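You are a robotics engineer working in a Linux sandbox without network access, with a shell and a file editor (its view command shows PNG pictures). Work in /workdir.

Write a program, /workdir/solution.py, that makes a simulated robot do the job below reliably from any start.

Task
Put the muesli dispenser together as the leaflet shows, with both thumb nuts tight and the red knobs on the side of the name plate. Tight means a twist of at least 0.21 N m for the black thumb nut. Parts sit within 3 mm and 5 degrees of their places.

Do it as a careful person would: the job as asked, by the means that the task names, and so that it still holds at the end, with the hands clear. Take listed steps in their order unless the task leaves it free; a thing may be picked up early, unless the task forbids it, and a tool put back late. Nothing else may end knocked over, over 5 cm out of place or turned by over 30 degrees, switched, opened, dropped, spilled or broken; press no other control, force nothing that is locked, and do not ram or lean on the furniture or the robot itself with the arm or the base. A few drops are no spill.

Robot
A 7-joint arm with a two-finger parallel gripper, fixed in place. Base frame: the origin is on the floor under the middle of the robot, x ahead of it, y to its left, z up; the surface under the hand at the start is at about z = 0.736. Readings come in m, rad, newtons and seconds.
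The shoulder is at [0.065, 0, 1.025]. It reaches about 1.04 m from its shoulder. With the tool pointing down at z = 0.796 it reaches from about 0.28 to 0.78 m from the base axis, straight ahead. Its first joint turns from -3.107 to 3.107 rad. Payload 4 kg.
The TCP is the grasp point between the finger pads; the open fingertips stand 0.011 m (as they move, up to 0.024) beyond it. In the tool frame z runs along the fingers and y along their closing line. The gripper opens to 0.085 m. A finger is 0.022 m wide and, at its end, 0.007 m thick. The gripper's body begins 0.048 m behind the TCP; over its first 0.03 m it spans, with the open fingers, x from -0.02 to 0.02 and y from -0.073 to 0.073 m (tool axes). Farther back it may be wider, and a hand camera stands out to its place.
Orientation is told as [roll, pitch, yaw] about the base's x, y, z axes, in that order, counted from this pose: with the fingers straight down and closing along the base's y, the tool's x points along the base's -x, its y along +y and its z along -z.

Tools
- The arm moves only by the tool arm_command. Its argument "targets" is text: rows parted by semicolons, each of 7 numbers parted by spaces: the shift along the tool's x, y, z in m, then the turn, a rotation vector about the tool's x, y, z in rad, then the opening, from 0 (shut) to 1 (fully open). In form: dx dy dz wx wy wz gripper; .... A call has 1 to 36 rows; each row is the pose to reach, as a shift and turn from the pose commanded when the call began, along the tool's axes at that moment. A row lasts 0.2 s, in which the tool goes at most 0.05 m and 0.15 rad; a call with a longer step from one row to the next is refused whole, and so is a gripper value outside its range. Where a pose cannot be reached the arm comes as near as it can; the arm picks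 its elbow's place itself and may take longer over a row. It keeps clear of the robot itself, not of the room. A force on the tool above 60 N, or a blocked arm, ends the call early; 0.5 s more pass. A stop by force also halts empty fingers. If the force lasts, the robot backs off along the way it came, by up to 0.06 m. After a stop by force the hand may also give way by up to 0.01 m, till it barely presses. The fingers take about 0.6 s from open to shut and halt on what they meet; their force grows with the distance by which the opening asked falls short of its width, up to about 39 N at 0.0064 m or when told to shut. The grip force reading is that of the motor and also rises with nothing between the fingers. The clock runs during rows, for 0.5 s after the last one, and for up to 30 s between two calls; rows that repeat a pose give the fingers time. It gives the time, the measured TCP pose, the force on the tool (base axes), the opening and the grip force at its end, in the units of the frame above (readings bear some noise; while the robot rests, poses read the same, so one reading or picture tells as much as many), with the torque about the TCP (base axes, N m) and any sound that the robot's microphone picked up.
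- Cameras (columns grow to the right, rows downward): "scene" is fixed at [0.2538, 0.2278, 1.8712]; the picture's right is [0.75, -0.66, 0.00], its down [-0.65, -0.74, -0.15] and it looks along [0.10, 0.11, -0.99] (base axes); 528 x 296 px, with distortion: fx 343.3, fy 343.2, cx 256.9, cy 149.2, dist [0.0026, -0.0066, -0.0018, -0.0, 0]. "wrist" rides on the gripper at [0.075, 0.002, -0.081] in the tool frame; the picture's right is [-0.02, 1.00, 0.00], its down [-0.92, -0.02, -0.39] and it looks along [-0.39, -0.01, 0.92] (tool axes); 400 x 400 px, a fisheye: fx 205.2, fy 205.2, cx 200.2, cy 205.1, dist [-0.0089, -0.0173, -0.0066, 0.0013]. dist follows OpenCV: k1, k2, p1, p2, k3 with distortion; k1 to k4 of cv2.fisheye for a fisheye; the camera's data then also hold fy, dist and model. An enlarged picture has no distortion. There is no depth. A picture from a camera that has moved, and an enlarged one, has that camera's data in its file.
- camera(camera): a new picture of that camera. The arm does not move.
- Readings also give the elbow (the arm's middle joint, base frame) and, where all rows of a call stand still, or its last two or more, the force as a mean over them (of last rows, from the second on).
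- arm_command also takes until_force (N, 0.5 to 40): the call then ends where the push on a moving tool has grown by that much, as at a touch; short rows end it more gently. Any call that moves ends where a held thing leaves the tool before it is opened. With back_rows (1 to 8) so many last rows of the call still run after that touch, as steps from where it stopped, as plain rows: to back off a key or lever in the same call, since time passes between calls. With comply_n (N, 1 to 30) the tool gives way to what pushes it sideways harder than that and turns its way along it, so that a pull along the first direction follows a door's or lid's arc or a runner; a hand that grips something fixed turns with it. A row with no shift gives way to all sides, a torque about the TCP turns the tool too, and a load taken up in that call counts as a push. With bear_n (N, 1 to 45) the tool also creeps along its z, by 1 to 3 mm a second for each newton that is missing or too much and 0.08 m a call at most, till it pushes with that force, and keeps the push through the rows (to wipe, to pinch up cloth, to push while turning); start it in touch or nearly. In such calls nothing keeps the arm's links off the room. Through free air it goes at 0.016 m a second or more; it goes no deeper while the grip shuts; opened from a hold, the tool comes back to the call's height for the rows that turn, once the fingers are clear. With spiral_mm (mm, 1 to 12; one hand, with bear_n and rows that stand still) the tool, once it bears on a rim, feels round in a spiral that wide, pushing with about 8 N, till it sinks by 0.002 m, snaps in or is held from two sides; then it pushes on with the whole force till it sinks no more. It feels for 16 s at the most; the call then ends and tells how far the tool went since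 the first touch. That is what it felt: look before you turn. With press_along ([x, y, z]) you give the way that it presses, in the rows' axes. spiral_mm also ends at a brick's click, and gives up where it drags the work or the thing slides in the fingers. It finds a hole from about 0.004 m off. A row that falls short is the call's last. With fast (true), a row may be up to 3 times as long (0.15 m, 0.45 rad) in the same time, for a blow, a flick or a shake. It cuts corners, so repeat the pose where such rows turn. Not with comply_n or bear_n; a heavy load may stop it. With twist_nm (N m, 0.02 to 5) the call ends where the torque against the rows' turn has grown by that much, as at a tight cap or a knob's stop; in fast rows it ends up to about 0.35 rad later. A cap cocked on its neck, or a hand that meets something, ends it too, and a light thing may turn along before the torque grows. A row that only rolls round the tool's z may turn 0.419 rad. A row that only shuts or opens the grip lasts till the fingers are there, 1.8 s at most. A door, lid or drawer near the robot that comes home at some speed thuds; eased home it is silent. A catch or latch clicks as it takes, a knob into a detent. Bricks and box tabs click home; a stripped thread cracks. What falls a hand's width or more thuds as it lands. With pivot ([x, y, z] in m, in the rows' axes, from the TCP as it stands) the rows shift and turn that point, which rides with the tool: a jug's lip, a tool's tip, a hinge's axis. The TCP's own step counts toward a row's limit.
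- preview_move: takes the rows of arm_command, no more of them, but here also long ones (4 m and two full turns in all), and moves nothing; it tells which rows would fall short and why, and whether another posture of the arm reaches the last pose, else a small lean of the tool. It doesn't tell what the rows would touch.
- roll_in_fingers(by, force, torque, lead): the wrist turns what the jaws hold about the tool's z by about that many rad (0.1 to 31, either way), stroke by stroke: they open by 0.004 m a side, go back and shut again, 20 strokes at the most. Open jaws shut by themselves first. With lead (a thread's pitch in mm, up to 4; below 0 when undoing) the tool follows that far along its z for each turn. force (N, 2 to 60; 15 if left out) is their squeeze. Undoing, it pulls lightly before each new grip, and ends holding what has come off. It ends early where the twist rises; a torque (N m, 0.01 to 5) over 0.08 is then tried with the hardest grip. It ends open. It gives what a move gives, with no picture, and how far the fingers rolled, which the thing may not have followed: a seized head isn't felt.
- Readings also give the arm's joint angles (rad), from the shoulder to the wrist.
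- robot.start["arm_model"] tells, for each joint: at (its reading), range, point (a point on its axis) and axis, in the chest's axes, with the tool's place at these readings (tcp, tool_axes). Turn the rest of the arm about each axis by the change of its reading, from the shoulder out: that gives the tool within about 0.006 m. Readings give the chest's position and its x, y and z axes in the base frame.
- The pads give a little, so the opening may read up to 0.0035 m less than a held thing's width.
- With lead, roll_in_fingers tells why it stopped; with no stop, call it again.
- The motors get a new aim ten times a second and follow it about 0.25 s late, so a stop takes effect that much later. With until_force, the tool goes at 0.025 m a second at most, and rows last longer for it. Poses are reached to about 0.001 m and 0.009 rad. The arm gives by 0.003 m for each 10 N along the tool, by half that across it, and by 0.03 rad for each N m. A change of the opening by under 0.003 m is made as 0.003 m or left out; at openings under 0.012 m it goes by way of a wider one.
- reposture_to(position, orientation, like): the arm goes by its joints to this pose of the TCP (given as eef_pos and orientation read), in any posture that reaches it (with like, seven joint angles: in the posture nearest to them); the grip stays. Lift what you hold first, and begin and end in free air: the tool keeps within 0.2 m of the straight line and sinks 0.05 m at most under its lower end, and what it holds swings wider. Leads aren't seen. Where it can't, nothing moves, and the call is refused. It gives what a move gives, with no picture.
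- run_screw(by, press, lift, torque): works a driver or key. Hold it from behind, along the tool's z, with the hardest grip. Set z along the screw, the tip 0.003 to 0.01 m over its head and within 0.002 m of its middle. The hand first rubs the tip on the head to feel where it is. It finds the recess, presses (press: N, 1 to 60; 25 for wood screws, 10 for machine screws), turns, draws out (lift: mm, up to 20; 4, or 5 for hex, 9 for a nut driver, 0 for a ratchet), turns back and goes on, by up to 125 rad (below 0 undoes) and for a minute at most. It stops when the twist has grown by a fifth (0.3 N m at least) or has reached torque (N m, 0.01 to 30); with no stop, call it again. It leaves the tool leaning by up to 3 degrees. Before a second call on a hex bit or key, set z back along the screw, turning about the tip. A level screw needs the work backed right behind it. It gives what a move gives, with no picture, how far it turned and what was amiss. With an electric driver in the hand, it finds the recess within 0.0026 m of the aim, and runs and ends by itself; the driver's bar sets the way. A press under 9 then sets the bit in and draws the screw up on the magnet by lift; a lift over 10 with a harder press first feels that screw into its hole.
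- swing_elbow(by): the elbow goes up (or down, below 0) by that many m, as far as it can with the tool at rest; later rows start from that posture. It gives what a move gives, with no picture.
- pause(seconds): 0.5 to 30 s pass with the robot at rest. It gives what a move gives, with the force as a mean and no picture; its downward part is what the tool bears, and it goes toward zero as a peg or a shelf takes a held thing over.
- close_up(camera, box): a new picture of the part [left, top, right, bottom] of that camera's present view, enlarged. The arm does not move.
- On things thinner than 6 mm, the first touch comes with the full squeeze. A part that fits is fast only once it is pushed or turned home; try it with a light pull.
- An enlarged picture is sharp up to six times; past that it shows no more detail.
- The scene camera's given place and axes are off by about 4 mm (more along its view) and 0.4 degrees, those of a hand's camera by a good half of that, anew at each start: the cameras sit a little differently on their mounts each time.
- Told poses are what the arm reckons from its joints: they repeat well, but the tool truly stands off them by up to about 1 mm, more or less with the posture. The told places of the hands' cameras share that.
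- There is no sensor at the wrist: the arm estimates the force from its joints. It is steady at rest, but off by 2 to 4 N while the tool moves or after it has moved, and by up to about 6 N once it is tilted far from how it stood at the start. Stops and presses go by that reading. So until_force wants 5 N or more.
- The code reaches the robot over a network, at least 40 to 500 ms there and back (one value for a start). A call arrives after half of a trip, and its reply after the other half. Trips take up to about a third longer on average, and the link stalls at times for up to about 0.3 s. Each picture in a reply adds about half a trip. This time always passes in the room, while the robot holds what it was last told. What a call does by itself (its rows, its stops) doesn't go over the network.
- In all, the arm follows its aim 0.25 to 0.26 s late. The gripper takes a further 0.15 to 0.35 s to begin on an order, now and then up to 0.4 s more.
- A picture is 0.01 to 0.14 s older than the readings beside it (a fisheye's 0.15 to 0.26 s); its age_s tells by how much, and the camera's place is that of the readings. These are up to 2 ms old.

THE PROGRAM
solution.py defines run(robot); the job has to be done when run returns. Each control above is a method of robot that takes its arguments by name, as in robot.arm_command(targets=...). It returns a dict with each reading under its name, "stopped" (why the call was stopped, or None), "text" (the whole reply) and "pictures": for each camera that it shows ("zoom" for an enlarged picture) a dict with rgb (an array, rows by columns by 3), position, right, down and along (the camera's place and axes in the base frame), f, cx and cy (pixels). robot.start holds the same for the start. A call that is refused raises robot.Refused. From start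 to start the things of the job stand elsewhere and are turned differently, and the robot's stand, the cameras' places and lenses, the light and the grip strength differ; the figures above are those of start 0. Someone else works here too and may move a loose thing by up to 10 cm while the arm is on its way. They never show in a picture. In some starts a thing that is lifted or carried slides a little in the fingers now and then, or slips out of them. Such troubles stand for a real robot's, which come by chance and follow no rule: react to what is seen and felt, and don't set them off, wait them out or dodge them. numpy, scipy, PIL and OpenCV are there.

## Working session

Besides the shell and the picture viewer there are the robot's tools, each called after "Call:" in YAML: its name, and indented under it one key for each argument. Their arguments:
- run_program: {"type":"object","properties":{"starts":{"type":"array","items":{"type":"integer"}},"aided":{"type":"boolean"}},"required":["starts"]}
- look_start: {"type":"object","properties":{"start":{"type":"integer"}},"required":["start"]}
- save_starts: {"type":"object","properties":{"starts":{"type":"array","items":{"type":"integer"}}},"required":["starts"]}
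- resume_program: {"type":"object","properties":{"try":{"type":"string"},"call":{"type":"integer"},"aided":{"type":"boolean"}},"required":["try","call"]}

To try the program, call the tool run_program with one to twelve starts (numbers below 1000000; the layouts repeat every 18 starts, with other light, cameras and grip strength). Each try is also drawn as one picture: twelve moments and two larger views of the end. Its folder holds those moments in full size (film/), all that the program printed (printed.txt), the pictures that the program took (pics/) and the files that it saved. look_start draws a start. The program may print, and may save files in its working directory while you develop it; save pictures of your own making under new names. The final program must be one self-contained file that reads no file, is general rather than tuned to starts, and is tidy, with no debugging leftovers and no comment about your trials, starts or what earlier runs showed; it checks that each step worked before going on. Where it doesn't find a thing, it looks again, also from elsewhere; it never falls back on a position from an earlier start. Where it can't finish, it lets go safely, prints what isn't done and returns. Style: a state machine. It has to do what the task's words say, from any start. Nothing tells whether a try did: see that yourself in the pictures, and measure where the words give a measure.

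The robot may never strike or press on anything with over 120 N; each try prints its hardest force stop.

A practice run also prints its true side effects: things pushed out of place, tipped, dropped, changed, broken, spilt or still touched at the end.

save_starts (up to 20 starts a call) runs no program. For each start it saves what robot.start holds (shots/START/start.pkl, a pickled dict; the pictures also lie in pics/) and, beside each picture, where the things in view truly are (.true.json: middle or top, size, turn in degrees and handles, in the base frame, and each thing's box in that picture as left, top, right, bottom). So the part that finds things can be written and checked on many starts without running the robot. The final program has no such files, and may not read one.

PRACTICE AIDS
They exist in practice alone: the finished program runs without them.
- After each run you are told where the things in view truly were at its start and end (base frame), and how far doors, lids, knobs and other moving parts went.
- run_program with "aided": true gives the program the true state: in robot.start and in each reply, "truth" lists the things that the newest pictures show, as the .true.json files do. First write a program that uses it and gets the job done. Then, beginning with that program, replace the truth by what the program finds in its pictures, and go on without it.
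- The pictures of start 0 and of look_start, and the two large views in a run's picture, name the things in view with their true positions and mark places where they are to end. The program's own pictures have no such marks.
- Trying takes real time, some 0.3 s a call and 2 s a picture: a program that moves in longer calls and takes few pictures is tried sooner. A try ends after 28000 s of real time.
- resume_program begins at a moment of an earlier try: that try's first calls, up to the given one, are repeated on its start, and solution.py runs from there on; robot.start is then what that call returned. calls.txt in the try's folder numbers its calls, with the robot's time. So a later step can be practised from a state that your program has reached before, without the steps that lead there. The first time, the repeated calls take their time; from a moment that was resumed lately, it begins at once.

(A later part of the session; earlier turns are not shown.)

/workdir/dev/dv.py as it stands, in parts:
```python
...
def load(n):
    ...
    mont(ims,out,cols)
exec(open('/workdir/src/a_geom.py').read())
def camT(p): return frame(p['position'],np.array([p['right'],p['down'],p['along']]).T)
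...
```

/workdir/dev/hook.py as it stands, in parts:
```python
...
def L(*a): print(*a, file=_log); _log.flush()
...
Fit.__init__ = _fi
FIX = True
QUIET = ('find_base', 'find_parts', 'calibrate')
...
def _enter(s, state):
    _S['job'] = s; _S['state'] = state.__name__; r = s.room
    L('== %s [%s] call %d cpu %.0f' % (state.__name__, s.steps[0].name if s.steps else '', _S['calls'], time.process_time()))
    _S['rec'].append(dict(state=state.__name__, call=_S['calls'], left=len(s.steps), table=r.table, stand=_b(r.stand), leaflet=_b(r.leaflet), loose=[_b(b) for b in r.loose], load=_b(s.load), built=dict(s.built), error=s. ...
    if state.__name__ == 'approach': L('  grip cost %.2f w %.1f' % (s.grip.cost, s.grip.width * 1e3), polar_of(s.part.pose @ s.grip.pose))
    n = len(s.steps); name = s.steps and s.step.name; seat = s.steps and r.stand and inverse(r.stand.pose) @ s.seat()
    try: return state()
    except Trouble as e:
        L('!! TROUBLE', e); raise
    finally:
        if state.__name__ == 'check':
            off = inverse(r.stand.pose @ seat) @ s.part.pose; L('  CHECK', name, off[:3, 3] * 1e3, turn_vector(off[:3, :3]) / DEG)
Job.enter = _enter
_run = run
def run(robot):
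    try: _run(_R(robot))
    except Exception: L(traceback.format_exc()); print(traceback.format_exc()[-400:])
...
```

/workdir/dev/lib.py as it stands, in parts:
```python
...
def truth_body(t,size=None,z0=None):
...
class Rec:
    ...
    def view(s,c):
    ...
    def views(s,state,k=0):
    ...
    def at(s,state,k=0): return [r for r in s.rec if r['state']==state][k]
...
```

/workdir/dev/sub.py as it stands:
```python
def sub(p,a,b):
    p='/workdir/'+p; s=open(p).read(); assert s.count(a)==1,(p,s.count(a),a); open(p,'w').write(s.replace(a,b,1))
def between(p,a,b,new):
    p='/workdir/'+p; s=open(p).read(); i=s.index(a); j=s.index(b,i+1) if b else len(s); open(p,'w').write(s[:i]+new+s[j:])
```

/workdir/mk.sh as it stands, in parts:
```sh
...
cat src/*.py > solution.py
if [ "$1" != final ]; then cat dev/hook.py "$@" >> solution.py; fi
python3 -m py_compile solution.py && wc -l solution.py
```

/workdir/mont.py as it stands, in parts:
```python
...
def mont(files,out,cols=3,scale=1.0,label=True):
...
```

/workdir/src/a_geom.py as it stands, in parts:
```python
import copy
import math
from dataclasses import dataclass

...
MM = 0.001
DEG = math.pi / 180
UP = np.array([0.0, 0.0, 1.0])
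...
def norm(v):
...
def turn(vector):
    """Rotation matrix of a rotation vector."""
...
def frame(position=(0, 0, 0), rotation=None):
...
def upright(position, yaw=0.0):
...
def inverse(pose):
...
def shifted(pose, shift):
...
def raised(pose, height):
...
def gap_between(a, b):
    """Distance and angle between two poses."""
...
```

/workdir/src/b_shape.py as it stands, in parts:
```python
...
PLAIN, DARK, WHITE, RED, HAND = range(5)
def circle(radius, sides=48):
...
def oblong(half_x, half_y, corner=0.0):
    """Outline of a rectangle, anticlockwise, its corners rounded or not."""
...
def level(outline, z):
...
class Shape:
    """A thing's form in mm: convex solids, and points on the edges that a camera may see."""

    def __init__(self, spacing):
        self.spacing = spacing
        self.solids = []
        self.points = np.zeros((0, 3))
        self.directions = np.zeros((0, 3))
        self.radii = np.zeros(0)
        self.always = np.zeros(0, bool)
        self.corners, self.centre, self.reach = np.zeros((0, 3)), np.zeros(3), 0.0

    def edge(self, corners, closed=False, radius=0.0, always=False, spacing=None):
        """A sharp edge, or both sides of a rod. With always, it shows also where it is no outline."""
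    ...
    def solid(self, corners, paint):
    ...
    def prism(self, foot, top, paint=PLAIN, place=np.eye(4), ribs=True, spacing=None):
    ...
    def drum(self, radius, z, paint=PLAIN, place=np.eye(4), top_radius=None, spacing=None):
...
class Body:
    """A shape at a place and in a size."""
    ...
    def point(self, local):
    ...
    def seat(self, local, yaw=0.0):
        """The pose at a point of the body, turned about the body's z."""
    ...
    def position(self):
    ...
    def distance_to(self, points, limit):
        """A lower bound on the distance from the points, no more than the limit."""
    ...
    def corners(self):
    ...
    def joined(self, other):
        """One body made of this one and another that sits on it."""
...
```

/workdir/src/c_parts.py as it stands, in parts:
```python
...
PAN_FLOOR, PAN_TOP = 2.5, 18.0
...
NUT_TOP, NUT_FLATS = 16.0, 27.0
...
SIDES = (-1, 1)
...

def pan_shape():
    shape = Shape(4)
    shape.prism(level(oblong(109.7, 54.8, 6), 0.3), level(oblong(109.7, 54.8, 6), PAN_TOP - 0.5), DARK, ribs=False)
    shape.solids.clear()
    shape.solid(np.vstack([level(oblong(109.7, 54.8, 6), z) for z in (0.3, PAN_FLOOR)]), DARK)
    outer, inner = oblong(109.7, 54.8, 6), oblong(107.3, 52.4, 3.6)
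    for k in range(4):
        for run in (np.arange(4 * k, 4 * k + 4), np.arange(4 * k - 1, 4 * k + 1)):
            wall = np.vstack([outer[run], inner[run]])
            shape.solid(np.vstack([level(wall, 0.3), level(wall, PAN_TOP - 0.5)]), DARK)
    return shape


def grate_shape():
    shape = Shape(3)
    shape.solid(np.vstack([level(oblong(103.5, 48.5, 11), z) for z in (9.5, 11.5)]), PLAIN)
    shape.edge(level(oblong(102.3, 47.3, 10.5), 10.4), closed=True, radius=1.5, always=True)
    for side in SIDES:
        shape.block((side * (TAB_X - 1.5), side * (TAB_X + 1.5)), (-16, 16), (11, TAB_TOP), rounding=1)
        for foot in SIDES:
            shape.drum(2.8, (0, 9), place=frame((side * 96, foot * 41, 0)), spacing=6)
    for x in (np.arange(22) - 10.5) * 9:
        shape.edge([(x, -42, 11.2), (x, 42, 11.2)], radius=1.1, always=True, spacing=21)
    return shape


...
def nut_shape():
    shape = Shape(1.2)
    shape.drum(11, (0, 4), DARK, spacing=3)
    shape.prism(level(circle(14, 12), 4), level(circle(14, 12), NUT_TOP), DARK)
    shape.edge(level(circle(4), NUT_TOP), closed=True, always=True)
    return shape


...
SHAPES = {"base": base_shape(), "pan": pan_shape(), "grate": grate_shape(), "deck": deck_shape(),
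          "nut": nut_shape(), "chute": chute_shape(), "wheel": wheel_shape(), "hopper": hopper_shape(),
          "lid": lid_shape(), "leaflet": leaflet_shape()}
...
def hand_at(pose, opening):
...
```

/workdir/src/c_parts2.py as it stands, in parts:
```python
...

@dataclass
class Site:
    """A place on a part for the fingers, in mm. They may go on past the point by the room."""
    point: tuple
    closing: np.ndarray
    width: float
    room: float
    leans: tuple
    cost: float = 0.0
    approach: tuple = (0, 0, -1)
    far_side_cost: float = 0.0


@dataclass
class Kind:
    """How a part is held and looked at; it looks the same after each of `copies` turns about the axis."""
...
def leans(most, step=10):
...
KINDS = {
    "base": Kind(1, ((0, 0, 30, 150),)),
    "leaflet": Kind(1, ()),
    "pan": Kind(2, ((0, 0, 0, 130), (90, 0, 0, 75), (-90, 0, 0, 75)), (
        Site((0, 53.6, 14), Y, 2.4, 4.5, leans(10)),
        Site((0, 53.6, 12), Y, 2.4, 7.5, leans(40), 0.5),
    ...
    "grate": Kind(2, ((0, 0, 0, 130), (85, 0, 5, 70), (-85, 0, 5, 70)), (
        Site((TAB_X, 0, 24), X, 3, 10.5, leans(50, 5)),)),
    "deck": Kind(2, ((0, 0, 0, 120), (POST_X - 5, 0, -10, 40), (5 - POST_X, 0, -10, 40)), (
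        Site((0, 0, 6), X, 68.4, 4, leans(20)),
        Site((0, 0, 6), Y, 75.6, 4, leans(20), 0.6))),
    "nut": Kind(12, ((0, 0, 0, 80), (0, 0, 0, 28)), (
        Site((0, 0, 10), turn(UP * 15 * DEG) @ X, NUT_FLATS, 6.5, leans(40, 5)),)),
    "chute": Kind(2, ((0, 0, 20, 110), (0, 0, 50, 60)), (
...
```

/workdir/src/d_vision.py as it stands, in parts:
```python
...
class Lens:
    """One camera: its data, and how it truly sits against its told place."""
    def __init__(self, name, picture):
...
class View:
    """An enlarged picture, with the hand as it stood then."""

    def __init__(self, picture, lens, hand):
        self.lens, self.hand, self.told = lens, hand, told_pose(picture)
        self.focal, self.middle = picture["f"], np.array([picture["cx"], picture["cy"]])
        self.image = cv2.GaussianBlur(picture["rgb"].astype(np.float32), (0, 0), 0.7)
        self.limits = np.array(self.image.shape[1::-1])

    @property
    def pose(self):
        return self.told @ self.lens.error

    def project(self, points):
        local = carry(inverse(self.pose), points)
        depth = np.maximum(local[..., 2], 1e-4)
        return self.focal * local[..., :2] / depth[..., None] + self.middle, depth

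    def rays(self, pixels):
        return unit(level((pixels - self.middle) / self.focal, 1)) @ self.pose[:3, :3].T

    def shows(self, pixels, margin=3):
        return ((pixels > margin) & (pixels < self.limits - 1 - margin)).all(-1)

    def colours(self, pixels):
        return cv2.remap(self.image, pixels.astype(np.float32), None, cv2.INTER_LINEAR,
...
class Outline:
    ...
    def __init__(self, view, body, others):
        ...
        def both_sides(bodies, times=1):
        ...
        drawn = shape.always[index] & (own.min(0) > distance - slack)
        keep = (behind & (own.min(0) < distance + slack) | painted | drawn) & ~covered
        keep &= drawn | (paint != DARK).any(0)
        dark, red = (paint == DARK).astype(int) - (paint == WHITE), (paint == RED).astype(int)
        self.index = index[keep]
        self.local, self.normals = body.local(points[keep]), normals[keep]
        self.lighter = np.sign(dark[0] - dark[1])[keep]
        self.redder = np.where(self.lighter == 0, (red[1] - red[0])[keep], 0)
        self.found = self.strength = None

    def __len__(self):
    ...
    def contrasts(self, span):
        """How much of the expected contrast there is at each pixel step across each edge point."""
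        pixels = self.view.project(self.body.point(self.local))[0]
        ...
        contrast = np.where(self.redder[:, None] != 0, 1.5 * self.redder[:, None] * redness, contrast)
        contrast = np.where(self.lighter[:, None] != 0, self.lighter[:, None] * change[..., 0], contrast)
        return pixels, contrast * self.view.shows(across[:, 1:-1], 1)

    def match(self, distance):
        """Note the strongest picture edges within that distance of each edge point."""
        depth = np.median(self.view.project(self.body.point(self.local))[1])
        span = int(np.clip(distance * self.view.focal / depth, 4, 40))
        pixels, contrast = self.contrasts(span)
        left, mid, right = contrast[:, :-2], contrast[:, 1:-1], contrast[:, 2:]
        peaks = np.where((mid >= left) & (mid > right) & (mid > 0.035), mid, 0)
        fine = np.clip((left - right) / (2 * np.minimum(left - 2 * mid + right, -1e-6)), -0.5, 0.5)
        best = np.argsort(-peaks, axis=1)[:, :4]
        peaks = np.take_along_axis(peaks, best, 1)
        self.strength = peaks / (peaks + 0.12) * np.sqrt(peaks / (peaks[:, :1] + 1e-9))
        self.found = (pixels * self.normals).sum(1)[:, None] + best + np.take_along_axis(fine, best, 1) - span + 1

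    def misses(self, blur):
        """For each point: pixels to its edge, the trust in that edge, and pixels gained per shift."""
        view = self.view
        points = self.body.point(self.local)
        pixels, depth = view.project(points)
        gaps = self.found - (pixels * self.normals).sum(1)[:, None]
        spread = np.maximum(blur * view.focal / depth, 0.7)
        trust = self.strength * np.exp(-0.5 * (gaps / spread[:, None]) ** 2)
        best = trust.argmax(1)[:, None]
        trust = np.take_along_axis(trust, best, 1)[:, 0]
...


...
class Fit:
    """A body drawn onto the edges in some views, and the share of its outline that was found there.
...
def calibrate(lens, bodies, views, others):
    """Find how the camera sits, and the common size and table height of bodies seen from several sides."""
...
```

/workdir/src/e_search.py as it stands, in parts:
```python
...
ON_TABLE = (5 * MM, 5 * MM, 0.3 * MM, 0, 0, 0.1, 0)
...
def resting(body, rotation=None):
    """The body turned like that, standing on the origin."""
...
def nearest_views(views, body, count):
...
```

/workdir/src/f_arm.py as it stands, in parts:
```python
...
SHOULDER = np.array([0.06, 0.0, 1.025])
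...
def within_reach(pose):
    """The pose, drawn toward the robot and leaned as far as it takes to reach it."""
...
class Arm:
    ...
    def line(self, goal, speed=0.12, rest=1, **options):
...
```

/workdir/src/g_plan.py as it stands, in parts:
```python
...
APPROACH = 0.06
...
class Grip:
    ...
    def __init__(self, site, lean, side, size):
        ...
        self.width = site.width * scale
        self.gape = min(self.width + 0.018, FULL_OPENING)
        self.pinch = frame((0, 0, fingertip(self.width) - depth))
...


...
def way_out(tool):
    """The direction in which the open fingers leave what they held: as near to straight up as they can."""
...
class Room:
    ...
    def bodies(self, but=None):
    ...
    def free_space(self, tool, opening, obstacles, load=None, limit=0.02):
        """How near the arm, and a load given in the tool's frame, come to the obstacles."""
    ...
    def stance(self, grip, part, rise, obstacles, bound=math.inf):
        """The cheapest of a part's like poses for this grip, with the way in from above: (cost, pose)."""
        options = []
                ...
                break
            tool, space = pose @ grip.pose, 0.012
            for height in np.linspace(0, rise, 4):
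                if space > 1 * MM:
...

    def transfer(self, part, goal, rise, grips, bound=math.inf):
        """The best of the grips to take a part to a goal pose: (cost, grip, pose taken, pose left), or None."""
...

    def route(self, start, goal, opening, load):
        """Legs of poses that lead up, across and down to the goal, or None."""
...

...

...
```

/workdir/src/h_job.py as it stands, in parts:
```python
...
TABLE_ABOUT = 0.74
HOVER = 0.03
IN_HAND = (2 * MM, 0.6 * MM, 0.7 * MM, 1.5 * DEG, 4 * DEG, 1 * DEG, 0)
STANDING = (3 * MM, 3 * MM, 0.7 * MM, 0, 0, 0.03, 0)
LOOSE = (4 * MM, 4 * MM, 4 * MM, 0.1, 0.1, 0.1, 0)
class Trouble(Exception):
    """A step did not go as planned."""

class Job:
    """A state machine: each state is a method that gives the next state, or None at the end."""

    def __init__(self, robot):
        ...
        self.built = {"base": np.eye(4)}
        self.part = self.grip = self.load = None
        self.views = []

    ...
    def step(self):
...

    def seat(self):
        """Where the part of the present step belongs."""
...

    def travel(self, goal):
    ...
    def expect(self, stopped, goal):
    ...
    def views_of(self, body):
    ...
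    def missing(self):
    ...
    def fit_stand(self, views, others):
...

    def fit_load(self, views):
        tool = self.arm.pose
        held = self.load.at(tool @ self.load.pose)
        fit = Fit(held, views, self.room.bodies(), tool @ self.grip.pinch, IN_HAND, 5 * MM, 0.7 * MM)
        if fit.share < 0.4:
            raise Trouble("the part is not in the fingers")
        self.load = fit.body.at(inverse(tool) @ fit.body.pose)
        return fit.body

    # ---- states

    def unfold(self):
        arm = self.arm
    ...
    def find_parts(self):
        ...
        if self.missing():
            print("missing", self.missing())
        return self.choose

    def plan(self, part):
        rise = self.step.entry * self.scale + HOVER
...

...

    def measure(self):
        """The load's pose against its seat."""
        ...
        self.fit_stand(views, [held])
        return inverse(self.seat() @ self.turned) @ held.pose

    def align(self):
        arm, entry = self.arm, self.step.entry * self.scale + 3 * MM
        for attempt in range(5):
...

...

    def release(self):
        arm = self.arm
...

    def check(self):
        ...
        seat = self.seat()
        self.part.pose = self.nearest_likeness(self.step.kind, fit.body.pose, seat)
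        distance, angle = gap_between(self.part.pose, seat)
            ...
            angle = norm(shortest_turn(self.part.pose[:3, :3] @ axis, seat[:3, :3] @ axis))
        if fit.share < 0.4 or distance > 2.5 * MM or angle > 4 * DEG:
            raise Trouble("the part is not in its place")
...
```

View /workdir/runs/009_start0/film.png

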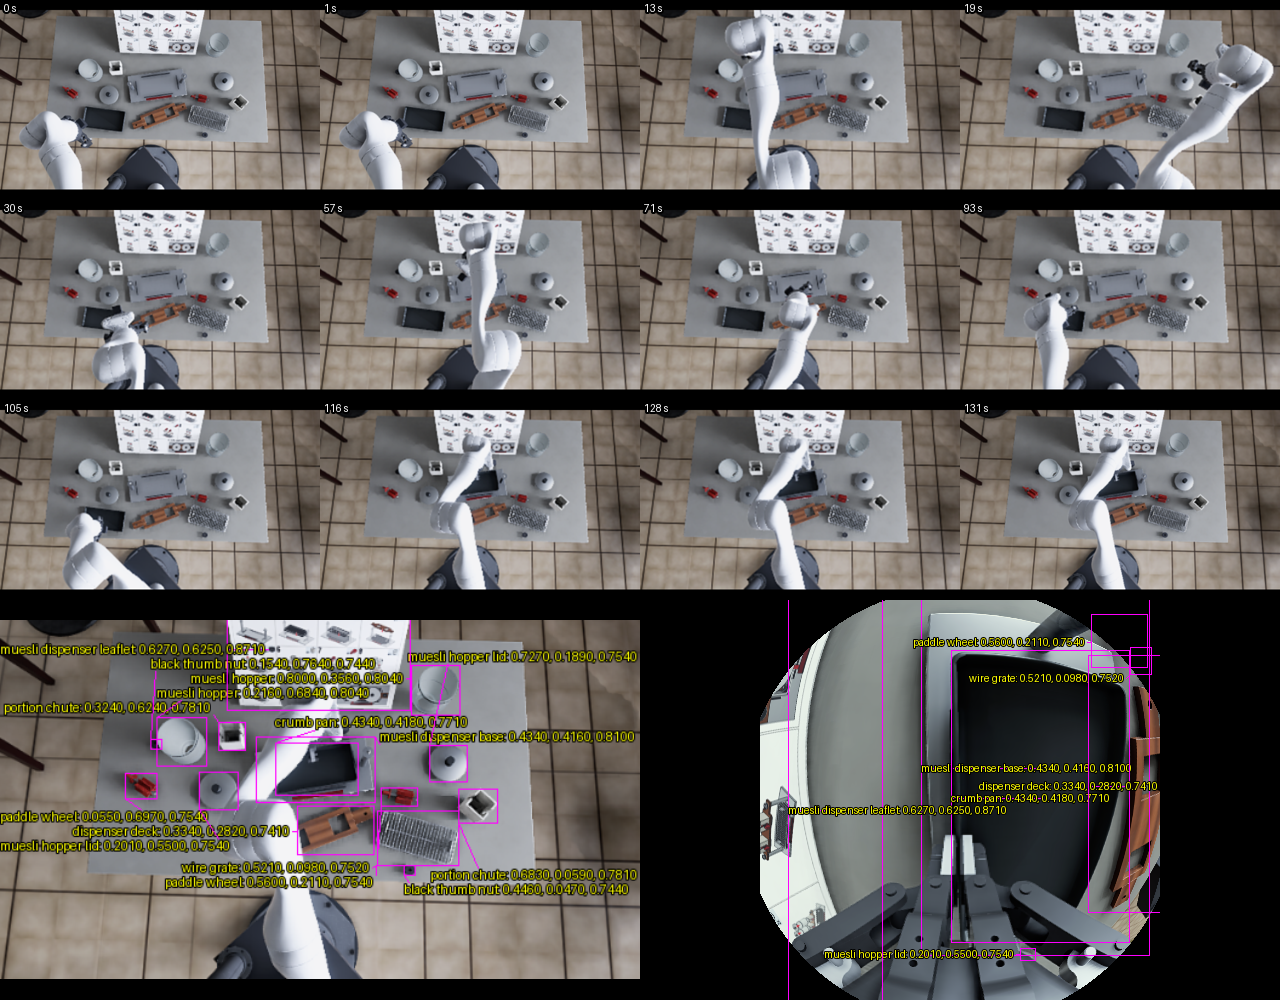

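```bash
cd /workdir/dev && python3 - <<'EOF'
from sub import *
between('src/c_parts.py','def pan_shape','def grate_shape','''def pan_shape():
    shape = Shape(4, glossy=True)
    for z in (1.5, PAN_TOP - 1.5):
        shape.edge(level(oblong(108.5, 53.5, 5), z), closed=True, radius=1.5)
    section = [(110, 1.5), (109.5, 0.4), (108.5, 0), (107, 0), (107, 16.5), (108.5, 18), (109.5, 17.6), (110, 16.5)]
    rings = np.array([level(oblong(half, half - 55, half - 103.5), z) for half, z in section])
    shape.solid(np.vstack([level(oblong(108, 53, 4), z) for z in (0, PAN_FLOOR)]), DARK)
    for k in range(4):
        for run in (np.arange(4 * k, 4 * k + 4), np.arange(4 * k - 1, 4 * k + 1)):
            shape.solid(rings[:, run].reshape(-1, 3), DARK)
    return shape


''')
sub('src/b_shape.py','''    def __init__(self, spacing):
        self.spacing = spacing
''','''    def __init__(self, spacing, glossy=False):
        self.spacing, self.glossy = spacing, glossy
''')
sub('src/d_vision.py','''        self.found = self.strength = None
''','''        self.outward = np.zeros(len(self.local), int)
        if shape.glossy:
            plain = [(both_sides(others, times)[1] == PLAIN).all(0) for times in (5, 10, 15, 20)]
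            self.outward = self.lighter * np.all(plain, 0)[keep]
        self.found = self.strength = None
''')
sub('src/d_vision.py','''        contrast = np.where(self.lighter[:, None] != 0, self.lighter[:, None] * change[..., 0], contrast)
''','''        lighter = (self.lighter - self.outward)[:, None]
        contrast = np.where(lighter != 0, lighter * change[..., 0], contrast)
''')
between('src/d_vision.py','    def match(self','    def misses','''    def match(self, distance):
        """Note the strongest picture edges within that distance of each edge point."""
        scale = self.view.focal / np.median(self.view.project(self.body.point(self.local))[1])
        band = int(np.clip(BAND * MM * scale, 4, 20)) if self.outward.any() else 0
        span = int(np.clip(distance * scale, 4, 40)) + band
        pixels, contrast = self.contrasts(span)
        left, mid, right = contrast[:, :-2], contrast[:, 1:-1], contrast[:, 2:]
        peaks = np.where((mid >= left) & (mid > right) & (mid > 0.035), mid, 0)
        for side in SIDES if band else ():
            # Glints on a glossy thing outshine its outline, which is the last edge before the plain ground.
            rows = peaks[self.outward == side, ::side]
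            beyond = np.max([np.roll(rows, -k, 1) for k in range(1, band + 1)], 0)
            rows = np.minimum(rows, CAP) / (1 + (beyond / CALM) ** 4)
            rows[:, -band:] = 0
            peaks[self.outward == side, ::side] = rows
        fine = np.clip((left - right) / (2 * np.minimum(left - 2 * mid + right, -1e-6)), -0.5, 0.5)
        best = np.argsort(-peaks, axis=1)[:, :4]
        peaks = np.take_along_axis(peaks, best, 1)
        self.strength = peaks / (peaks + 0.12) * np.sqrt(peaks / (peaks[:, :1] + 1e-9))
        self.found = (pixels * self.normals).sum(1)[:, None] + best + np.take_along_axis(fine, best, 1) - span + 1

''')
EOF
cat > pan.py <<'EOF'
import lib
from lib import *
cases=[]
for f in sorted(glob.glob('/workdir/runs/00[67]_*/data.pkl')):
    D=pickle.load(open(f,'rb')); lens=Lens('wrist',{})
    V=lambda tag:[View(p,lens,hand_at(p['tool'],p['width'])) for p in D['pics'] if p['tag']==tag]
    T=[truth_body(t) for t in D['truth'][:2]]; calibrate(lens,T[:1],V('cal'),[]); b=truth_body(D['truth'][1],T[0].size,T[0].position[2])
    cases.append((b,nearest_views(V('survey'),b,3)))
for n,c,yaw in ((0,(0.097,0.465),-49),(2,(0.45,0.321),-105),(5,(0.276,0.331),105)):
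  for k in(8,9):
    R=Rec(f'00{k}_start{n}'); r=R.at('approach'); cases.append((Body('pan',SHAPES['pan'],upright((*c,r['table']),yaw*DEG),r['stand'][2]),R.views('approach')))
for lib.BAND,lib.CAP,lib.CALM in ((8,9,99),(8,.2,.05),(8,.2,.08),(8,.2,.12),(5,.2,.08)):
    E=[]
    for b,vs in cases:
        fs=[Fit(b.at(b.seat((dx,dx/4,0),dx*0.002)),vs,[],frame(b.position),ON_TABLE,6*MM,1*MM) for dx in(-4,4)]
        E.append([[*((inverse(b.pose)@f.body.pose)[:2,3]*1e3),f.share] for f in fs])
    E=np.array(E); print(lib.BAND,lib.CAP,lib.CALM,'share',E[...,2].mean().round(2),E[...,2].min().round(2)); print(' x',E[:,0,0].round(1),'\n  ',E[:,1,0].round(1),'\n y',E[:,0,1].round(1))
EOF
python3 pan.py
```

```text
8 9 99 share 0.75 0.53
 x [-2.  -5.5  0.9 -2.7 -2.9  1.  -6.6  0.  -3.9 -5.1 -2.1 -3.  -2.8  2.   1.3  1.5 -1.9 -2.3] 
   [ 1.2  2.7  5.1  1.5 -2.8  1.1  3.1  5.9  3.9  0.7  1.9  0.9  4.7  2.   1.   1.9 -1.9 -2.1] 
 y [-0.7 -1.6  0.4  0.9 -0.3 -0.6 -2.7  0.6  1.7  0.3  1.   2.2  0.9  1.3 -0.5  1.  -0.6 -0.5]
8 0.2 0.05 share 0.61 0.26
 x [-2.  -5.3 -3.9 -3.7 -3.2 -4.3 -4.7 -5.8 -5.4 -5.  -3.1 -3.7 -2.7 -2.1 -2.5 -2.2  1.9 -0.5] 
   [-1.9  3.3  5.1  5.3  5.5 -2.   3.2  0.8  4.1  5.4  5.   4.7 -2.7 -2.1 -2.5  1.8  2.  -0.5] 
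 y [-0.7 -1.7  0.6 -0.2 -0.5 -0.6 -2.9  0.7  1.8  0.8  1.   2.2  0.3 -0.1 -0.6 -0.8  0.6  0.9]
8 0.2 0.08 share 0.68 0.39
 x [-2.  -5.3 -4.  -3.8 -3.  -4.2 -0.4 -5.9 -4.9 -5.  -2.3 -3.6 -2.7 -2.1 -2.5 -2.3 -2.  -0.5] 
   [-1.9  3.  -0.4  5.3  5.5 -1.9  3.2  0.4  4.2  1.1  2.   4.7 -0.4 -0.   1.3  1.8  2.  -0.5] 
 y [-0.7 -1.7  0.7  0.1 -0.4 -0.6 -2.8  0.7  1.9  0.8  1.   2.2  0.3 -0.1 -0.6 -0.7  0.6  0.9]
8 0.2 0.12 share 0.76 0.45
 x [-2.  -5.3 -4.1 -3.5 -3.  -4.2  3.  -5.9 -4.6 -5.  -2.1 -3.6 -2.7 -0.  -2.4 -2.3 -2.  -0.5] 
   [ 1.4  2.9  1.   1.3  5.6  0.9  3.1  0.3 -0.2  0.7  1.6  0.9  1.2 -0.   1.3  1.8  2.  -0.5] 
 y [-0.7 -1.7  0.5  0.9 -0.2 -0.6 -2.8  0.8  1.8  0.7  1.   2.2  0.3 -0.  -0.5 -0.7  0.6  0.9]
5 0.2 0.08 share 0.69 0.4
 x [-2.  -5.3 -4.  -3.6 -3.1 -4.2 -4.7 -5.8 -4.6 -5.  -2.7 -3.5 -2.7 -2.1 -2.4 -2.3 -1.9 -0.5] 
   [-1.8  3.3  0.6  5.4  5.6  1.9  3.2  0.4  4.2 -0.8  1.9  6.9  1.2 -0.   1.2  1.8  2.  -0.5] 
 y [-0.7 -1.7  0.7 -0.   0.  -0.6 -3.   0.8  1.9  0.7  1.   2.2  0.3 -0.1 -0.6 -0.7  0.6  0.9]
```

```bash
cd /workdir/dev && python3 -c "import matplotlib" ; cat > plot.py <<'EOF'
import cv2,numpy as np
def plot(x,ys,w=300,h=160,yr=None,title=''):
    im=np.full((h,w,3),255,'u1'); ys=np.atleast_2d(ys); lo,hi=yr or (ys.min(),ys.max())
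    X=lambda v:(v-x[0])/(x[-1]-x[0])*(w-1)
    for g in range(int(np.ceil(x[0])),int(x[-1])+1):
        if g%2==0: cv2.line(im,(int(X(g)),0),(int(X(g)),h),(0,0,0) if g==0 else (225,225,225))
    for y,c in zip(ys,[(0,0,255),(0,160,0),(255,0,0),(0,160,200),(200,0,200),(90,90,90)]*9):
        cv2.polylines(im,[np.c_[X(x),(hi-y)/(hi-lo+1e-9)*(h-1)].astype('i4')],False,c,1,cv2.LINE_AA)
    cv2.rectangle(im,(0,0),(w-1,h-1),(0,0,0)); cv2.putText(im,title,(3,12),0,0.4,(0,0,0)); return im
EOF
python3 - <<'EOF'
from plot import *
exec(open('pan.py').read().split('for lib.BAND')[0])
ims=[]
for b,vs in cases[:4]+cases[12::2]+cases[13:14]:
    t=np.arange(-14,14,0.2); ys=[]
    for ax,sg in((0,1),(0,-1),(1,1),(1,-1)):
        s=np.arange(-20,20,1.); T,S=np.meshgrid(t,s); P=np.dstack([sg*(110+T),S,0*T+16.5] if ax==0 else [S,sg*(55+T),0*T+16.5])
        v=max(vs,key=lambda v:v.shows(v.project(b.point(P))[0]).mean()*9+v.focal/1e4-norm((v.pose[:3,3]-b.point(P[0,0]))[:2])); ys.append(v.colours(v.project(b.point(P))[0]).mean((0,2)))
    ims.append(plot(t,np.array(ys),yr=(0,255)))
mont(ims,'/workdir/tmp/m.png',4)
EOF
```

```text
Traceback (most recent call last):
  File "<string>", line 1, in <module>
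    import matplotlib
ModuleNotFoundError: No module named 'matplotlib'
```

View /workdir/tmp/m.png

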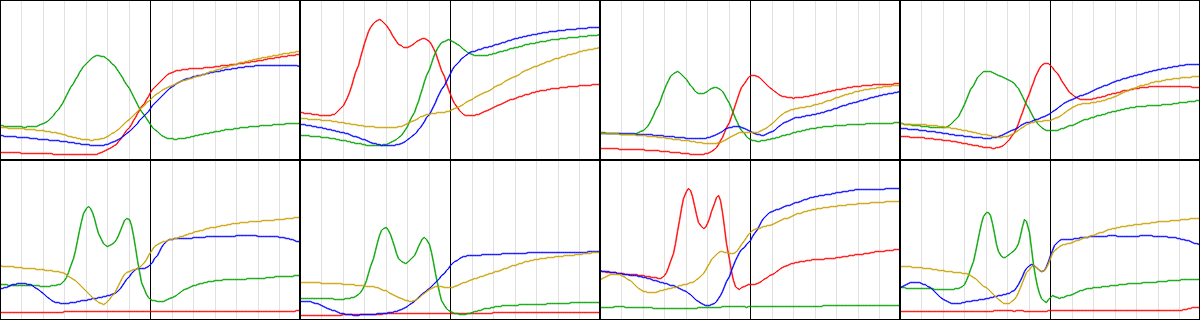

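```bash
cd /workdir/dev && python3 - <<'EOF'
from sub import *
sub('src/d_vision.py','''            # Glints on a glossy thing outshine its outline, which is the last edge before the plain ground.
''','''            # A glossy thing is full of glints; the last strong edge before the plain ground is its rim.
''')
sub('src/d_vision.py','''            rows = np.minimum(rows, CAP) / (1 + (beyond / CALM) ** 4)
''','''            rows = rows * (beyond < CALM * rows) * (rows > CALM * rows.max(1, keepdims=True))
''')
sub('src/d_vision.py','''np.take_along_axis(fine, best, 1) - span + 1
''','''np.take_along_axis(fine, best, 1) - span + 1
        self.found += self.outward[:, None] * CAP * MM * scale
''')
EOF
sed -i 's/^for lib.BAND.*/for lib.BAND,lib.CAP,lib.CALM in ((9,1.2,.3),(9,1.2,.45),(9,1.2,.6),(9,1.8,.45)):/' pan.py; python3 pan.py
```

```text
Traceback (most recent call last):
  File "/workdir/dev/pan.py", line 7, in <module>
    T=[truth_body(t) for t in D['truth'][:2]]; calibrate(lens,T[:1],V('cal'),[]); b=truth_body(D['truth'][1],T[0].size,T[0].position[2])
                                               ~~~~~~~~~^^^^^^^^^^^^^^^^^^^^^^^^
  File "/workdir/src/d_vision.py", line 237, in calibrate
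    outlines_of(body, views, [b for b in bodies + others if b is not body], distance)]
    ~~~~~~~~~~~^^^^^^^^^^^^^^^^^^^^^^^^^^^^^^^^^^^^^^^^^^^^^^^^^^^^^^^^^^^^^^^^^^^^^^
  File "/workdir/src/d_vision.py", line 194, in outlines_of
    outline.match(distance)
    ~~~~~~~~~~~~~^^^^^^^^^^
  File "/workdir/src/d_vision.py", line 159, in match
    self.found += self.outward[:, None] * CAP * MM * scale
                                          ^^^
NameError: name 'CAP' is not defined
```

```bash
cd /workdir/dev && sed -i 's/^cases=\[\]/cases=[]; lib.CAP=1/' pan.py; python3 pan.py
```

```text
9 1.2 0.3 share 0.61 0.4
 x [-0.3  1.  -0.4  0.2 -1.  -0.5  1.8 -1.2 -2.2 -0.7  0.5 -0.9  0.3  0.7  0.3  0.9 -1.1 -1.2] 
   [-0.3  1.1 -0.4  0.2 -1.  -0.4  2.4 -1.2 -2.1 -0.7  0.5 -0.9  0.3  0.8  0.4  0.9 -1.1 -1.2] 
 y [-0.4 -0.3 -0.   0.3 -0.3 -0.4 -1.5  0.1  1.  -0.5 -0.2  1.3  1.5  0.2 -0.6  0.2  0.4  0.3]
9 1.2 0.45 share 0.67 0.46
 x [-0.3  1.  -0.4  0.1 -0.9 -0.4  0.5 -1.2 -2.2 -0.7  0.4 -0.6  0.3  0.8  0.3  0.8 -1.1 -1.2] 
   [-0.3  1.1 -0.4  0.1 -0.8 -0.4  0.7 -1.2 -2.1 -0.7  0.5 -0.6  0.3  0.8  0.3  0.9 -1.1 -1.2] 
 y [-0.4 -0.3 -0.1  0.3 -0.2 -0.4 -1.5  0.2  1.1 -0.5 -0.2  1.3  0.6  0.3  0.9 -0.2  0.4  0. ]
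9 1.2 0.6 share 0.7 0.48
 x [-0.3  1.  -0.4 -0.1 -0.9 -0.4  1.1 -1.2 -2.2 -0.7  0.2 -0.6  0.3  0.8  0.3  0.8 -1.1 -1.2] 
   [-0.3  1.1 -0.4 -0.  -0.8 -0.4  1.2 -1.2 -2.1 -0.7  0.3 -0.6  0.3  0.8  0.3  0.9 -1.1 -1.2] 
 y [-0.4 -0.3 -0.   0.3 -0.1 -0.4 -1.5  0.   0.9 -0.3 -0.2  1.3  0.7  0.4  1.  -0.2 -0.2 -0.1]
9 1.8 0.45 share 0.63 0.46
 x [-0.3  1.  -0.8 -0.3 -0.4 -0.5  0.3 -1.4 -2.1 -0.8  0.2 -0.8 -0.1  0.2  0.   0.2 -0.5 -0.8] 
   [-0.2  1.  -0.7 -0.3 -0.4 -0.5  0.4 -1.4 -2.1 -0.8  0.2 -0.8 -0.   0.3  0.   0.3 -0.5 -0.8] 
 y [-0.4  0.4 -0.2  0.3 -0.1 -0.1 -0.7  0.6  0.6 -1.1 -1.   1.  -0.4 -0.4  0.9 -0.6  1.1  0. ]
```

```bash
cd /workdir/dev && python3 - <<'EOF'
from sub import *
V='src/d_vision.py'
sub(V,'BAND * MM * scale','9 * MM * scale')
sub(V,'(beyond < CALM * rows) * (rows > CALM * rows.max(1, keepdims=True))','(beyond < rows / 2) * (rows > rows.max(1, keepdims=True) / 2)')
sub(V,'CAP * MM * scale','1.6 * MM * scale')
sub('src/c_parts.py','''    shape.prism(level(circle(14, 12), 4), level(circle(14, 12), NUT_TOP), DARK)
''','''    shape.drum(13.8, (4, NUT_TOP - 0.4), DARK)
''')
P='src/c_parts2.py'
sub(P,'''    "nut": Kind(12, ((0, 0, 0, 80), (0, 0, 0, 28)), (
        Site((0, 0, 10), turn(UP * 15 * DEG) @ X, NUT_FLATS, 6.5, leans(40, 5)),)),''','''    "nut": Kind(36, ((0, 0, 0, 80), (0, 0, 0, 30)), (
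        Site((0, 0, 10), X, NUT_FLATS, 6.5, leans(45, 5)),)),''')
sub(P,"    far_side_cost: float = 0.0\n","    far_side_cost: float = 0.0\n    margin: float = 9\n")
sub(P,"leans(50, 5)),)),\n    \"deck\"","leans(50, 5), margin=6),)),\n    \"deck\"")
G='src/g_plan.py'
sub(G,"self.width + 0.018,","self.width + 2 * site.margin * MM,")
sub(G,'''            tool, space = pose @ grip.pose, 0.012
''','''            tool = pose @ grip.pose
            space = self.free_space(tool, grip.width, obstacles, limit=0.012)
''')
sub(G,'''    def route(self''','''    def workable(self, part, rise, grips, obstacles, most):
        """The first few of the grips that the arm can take on a part where it is."""
        fitting = (grip for grip in grips if self.stance(grip, part, rise, obstacles)[1] is not None)
        return list(itertools.islice(fitting, most))

    def spots(self, part):
        """Free places for a part, on the stretch of table where things were seen standing."""
        low, high = self.known_top.min(0), self.known_top.max(0)
        rated = []
        for x, y in itertools.product(*[np.arange(a, b, 0.025) for a, b in zip(low, high)]):
            spot = np.array([x, y, self.table])
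            if cv2.pointPolygonTest(self.known_top, (x, y), True) > part.reach and 0.33 < norm((spot - SHOULDER)[:2]) < 0.66:
                column = spot + np.outer((0.005, 0.05, 0.1, 0.15), UP)
                space = min(body.distance_to(column, 0.14) for body in self.bodies(but=part))
                if space > part.reach:
                    rated.append((space - 0.03 * norm(spot - part.position), spot))
        chosen = []
        for _, spot in sorted(rated, key=lambda pair: -pair[0]):
            if all(norm(spot - other) > 0.08 for other in chosen):
                chosen.append(spot)
        return chosen[:5]

    def route(self''')
sub('src/a_geom.py','import math\n','import itertools\nimport math\n')
J='src/h_job.py'
sub(J,'IN_HAND = (2 * MM, 0.6 * MM, 0.7 * MM, 1.5 * DEG, 4 * DEG, 1 * DEG, 0)','IN_HAND = (1.5 * MM, 0.3 * MM, 0.7 * MM, 0.7 * DEG, 3 * DEG, 0.2 * DEG, 0)\nSEATED = (1 * MM, 1 * MM, 0.3 * MM, 0.2 * DEG, 0.2 * DEG, 1 * DEG, 0)')
sub(J,'''class Job:''','''@dataclass
class Errand:
    """One part is taken in a grip, to its seat (turned into a like pose) or to a spot on the table."""
    part: Body
    grip: Grip
    turned: np.ndarray = None
    spot: np.ndarray = None


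class Job:''')
sub(J,"self.part = self.grip = self.load = None","self.errand = self.load = None")
sub(J,'''    def seat(self):''','''    @property
    def part(self):
        return self.errand.part

    @property
    def grip(self):
        return self.errand.grip

    def seat(self):''')
between(J,'    def fit_load','    # ---- states','''    def fit_load(self, views):
        tool = self.arm.pose
        held = self.load.at(tool @ self.load.pose)
        fit = Fit(held, views, self.room.bodies(), tool @ self.grip.pinch, IN_HAND, 5 * MM, 0.7 * MM)
        if fit.share < 0.3:
            raise Trouble("the part is not in the fingers")
        if held.shape.glossy and np.linalg.norm(fit.body.corners() - held.corners(), axis=1).max() < 5 * MM:
            return held
        self.load = fit.body.at(inverse(tool) @ fit.body.pose)
        return fit.body

''')
sub(J,'''            print("missing", self.missing())
''','''            print("missing", self.missing())
        feet = np.vstack([body.corners()[:, :2] for body in room.bodies()])
        room.known_top = cv2.convexHull(feet.astype(np.float32))[:, 0]
''')
between(J,'    def plan(self','    def measure','''    def direct_errand(self, parts, rise):
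        best, bound = None, math.inf
        for part in parts:
            plan = self.room.transfer(part, self.seat(), rise, self.grips[part.kind], bound)
            if plan:
                bound, grip, part.pose, left = plan
                best = Errand(part, grip, turned=inverse(self.seat()) @ left)
        return best

    def errand_aside(self, part, rise=None):
        """An errand to a free spot; with a rise, to one from which the part can go on to its seat."""
        room, obstacles = self.room, self.room.bodies(but=part)
        takers = room.workable(part, APPROACH, self.grips[part.kind], obstacles, 8)
        leavers = rise and room.workable(part.at(self.seat()), rise, self.grips[part.kind], obstacles, 6)
        for spot in room.spots(part) if takers else ():
            best, bound = None, math.inf
            for yaw in np.arange(0, 2 * math.pi / KINDS[part.kind].copies, 30 * DEG):
                there = part.at(upright(spot, yaw) @ resting(part).pose)
                onward = min([grip.cost + room.stance(grip, there, APPROACH, obstacles)[0] for grip in leavers],
                             default=math.inf) if rise else 0
                plan = onward < bound and room.transfer(part, there.pose, APPROACH, takers, bound - onward)
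                if plan:
                    bound, best = plan[0] + onward, plan
            if best:
                part.pose = best[2]
                return Errand(part, best[1], spot=best[3])
        return None

    def errand_for_room(self, part):
        """An errand that takes a loose neighbour out of the hand's way."""
        room = self.room
        obstacles = room.bodies(but=part)
        for neighbour in sorted(room.loose, key=lambda body: norm(body.centre - part.centre))[1:5]:
            obstacles.remove(neighbour)
            if room.workable(part, APPROACH, self.grips[part.kind], obstacles, 1):
                return self.errand_aside(neighbour)
        return None

    def choose(self):
        if not self.steps:
            return None
        rise = self.step.entry * self.scale + HOVER
        parts = sorted((body for body in self.room.loose if body.kind == self.step.kind),
                       key=lambda body: norm(body.centre - self.seat()[:3, 3]))
        errands = itertools.chain([self.direct_errand(parts, rise)], (self.errand_aside(part, rise) for part in parts),
                                  map(self.errand_for_room, parts))
        self.errand = next(filter(None, errands), None)
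        if not self.errand:
            raise Trouble("no grip")
        return self.approach

    def approach(self):
        room, views = self.room, []
        for height in (OVERVIEW, APPROACH):
            tool = self.part.pose @ self.grip.pose
            self.travel(within_reach(shifted(tool, way_out(tool) * height)))
            views += self.views_of(self.part)[:2 if height == OVERVIEW else 3]
            fits = [Fit(self.part.at(self.part.seat((0, 0, 0), angle * DEG)), views, room.bodies(but=self.part),
                        frame(self.part.position), ON_TABLE, 4 * MM, 0.8 * MM)
                    for angle in ((0, 90) if self.part.kind == "chute" else (0,))]
            fit = max(fits, key=lambda fit: fit.share)
            if fit.share < 0.4:
                raise Trouble("the part is not where it was")
            distance, angle = gap_between(fit.body.pose, self.part.pose)
            self.part.pose = fit.body.pose
            if angle > 20 * DEG:
                return self.choose
            if height == OVERVIEW:
                self.arm.grip(self.grip.gape)
        return self.grasp

    def grasp(self):
        arm, tool = self.arm, self.part.pose @ self.grip.pose
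        near = shifted(tool, way_out(tool) * 0.03)
        self.expect(arm.line(near, rest=0), near)
        self.expect(arm.line(tool, speed=0.025, until_force=10), tool)
        arm.grip(0)
        self.room.loose.remove(self.part)
        slip = (inverse(arm.pose) @ tool)[:3, 3] * (1, 0, 1)
        self.load = self.part.at(frame(slip) @ inverse(self.grip.pose))
        if abs(arm.opening - self.grip.width) > 5 * MM or arm.opening < 1 * MM:
            raise Trouble("the fingers missed")
        return self.lift

    def lift(self):
        arm, high = self.arm, raised(self.arm.pose, APPROACH)
        self.expect(arm.line(high, speed=0.08), high)
        self.fit_load(self.views_of(self.load.at(arm.pose @ self.load.pose)))
        return self.bring if self.errand.spot is None else self.set_down

    def set_down(self):
        arm, spot = self.arm, self.errand.spot
        self.travel(raised(spot @ inverse(self.load.pose), 0.03))
        self.fit_load(self.views_of(self.load.at(arm.pose @ self.load.pose)))
        arm.line(raised(spot @ inverse(self.load.pose), 4 * MM), speed=0.025, rest=0, until_force=8)
        arm.line(raised(spot @ inverse(self.load.pose), -1 * MM), speed=0.006, until_force=8)
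        self.let_go()
        self.part.pose = spot
        return self.choose

    def tool_for(self, height):
        """The tool's pose that has the load this far above its seat."""
        return raised(self.seat(), height) @ self.errand.turned @ inverse(self.load.pose)

    def bring(self):
        self.travel(self.tool_for(self.step.entry * self.scale + HOVER))
        return self.align

''')
sub(J,"inverse(self.seat() @ self.turned)","inverse(self.seat() @ self.errand.turned)")
sub(J,"HOVER = 0.03\n","HOVER, OVERVIEW = 0.03, 0.15\n")
sub(J,"self.step.entry * self.scale + 3 * MM","self.step.entry * self.scale + 4 * MM")
between(J,'    def release(self','        self.part.pose = self.nearest_likeness','''    def let_go(self):
        arm = self.arm
        self.part.pose, self.load = arm.pose @ self.load.pose, None
        self.room.loose.append(self.part)
        arm.grip(self.grip.gape)
        away = within_reach(shifted(arm.pose, way_out(arm.pose) * 0.05))
        self.expect(arm.line(away, speed=0.06), away)

    def release(self):
        self.let_go()
        return self.check

    def check(self):
        room, views = self.room, self.views_of(self.part)
        self.fit_stand(views, [])
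        seat, others = self.seat(), room.bodies(but=self.part)
        free = Fit(self.part, views, others, self.part.pose, LOOSE, 4 * MM, 0.8 * MM)
        home = Fit(self.part.at(seat), views, others, seat, SEATED, 2 * MM, 0.8 * MM)
        fit = home if home.share > free.share - (0.3 if self.part.shape.glossy else 0.05) else free
''')
sub(J,"if fit.share < 0.4 or distance > 2.5","if fit.share < 0.3 or distance > 2.5")
H='dev/hook.py'
sub(H,'''        L('!! TROUBLE', e); raise
''','''        L('!! TROUBLE', e)
        if LENIENT and state.__name__ in ('align', 'insert', 'check') and 'fingers' not in str(e):
            print('lenient', name, e)
            if state.__name__ == 'align': return s.insert
            if state.__name__ == 'insert': return s.release
            r.loose.remove(s.part); s.built[name] = seat; r.stand = r.stand.joined(s.part.at(s.seat())); s.steps.pop(0); return s.choose
        raise
''')
sub(H,"FIX = True","FIX = False; LENIENT = True")
EOF
python3 pl.py 0 7 & python3 pl.py 1 5; wait; cd ..; ./mk.sh
```

```text
1 L pa 0.6/0 gr 1.3/45 de 0.9/0 nu 0.4/0 nu 0.8/15 ch 0.1/0 CH NO(4,6) wh 0.3/10 WH NO(34,0) ho 0.0/0 ho 0.5/30 li 0.2/5 li 0.4/20 t24
0 L pa 0.6/0 GR NO(19,0) de 0.0/0 nu 0.4/0 nu 1.2/35 ch 0.0/0 ch 0.1/0 wh 0.3/0 WH NO(16,7) ho 0.0/0 ho 0.5/30 li 0.1/0 li 0.2/5 t29
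5 L pa 0.6/0 gr 1.2/40 de 0.2/10 nu 0.4/0 nu 0.5/0 ch 0.0/0 ch 0.0/0 wh 0.3/10 wh 0.7/10 ho 0.0/0 ho 0.2/10 li 0.1/0 li 0.1/0 t28
7 L pa 0.6/0 gr 1.2/40 de 0.2/10 nu 0.4/0 NU NO(0,38) ch 0.1/0 ch 0.2/0 wh 0.7/10 WH NO(18,3) ho 0.0/0 ho 0.4/20 li 0.1/0 li 0.1/0 t27
1758 solution.py
```

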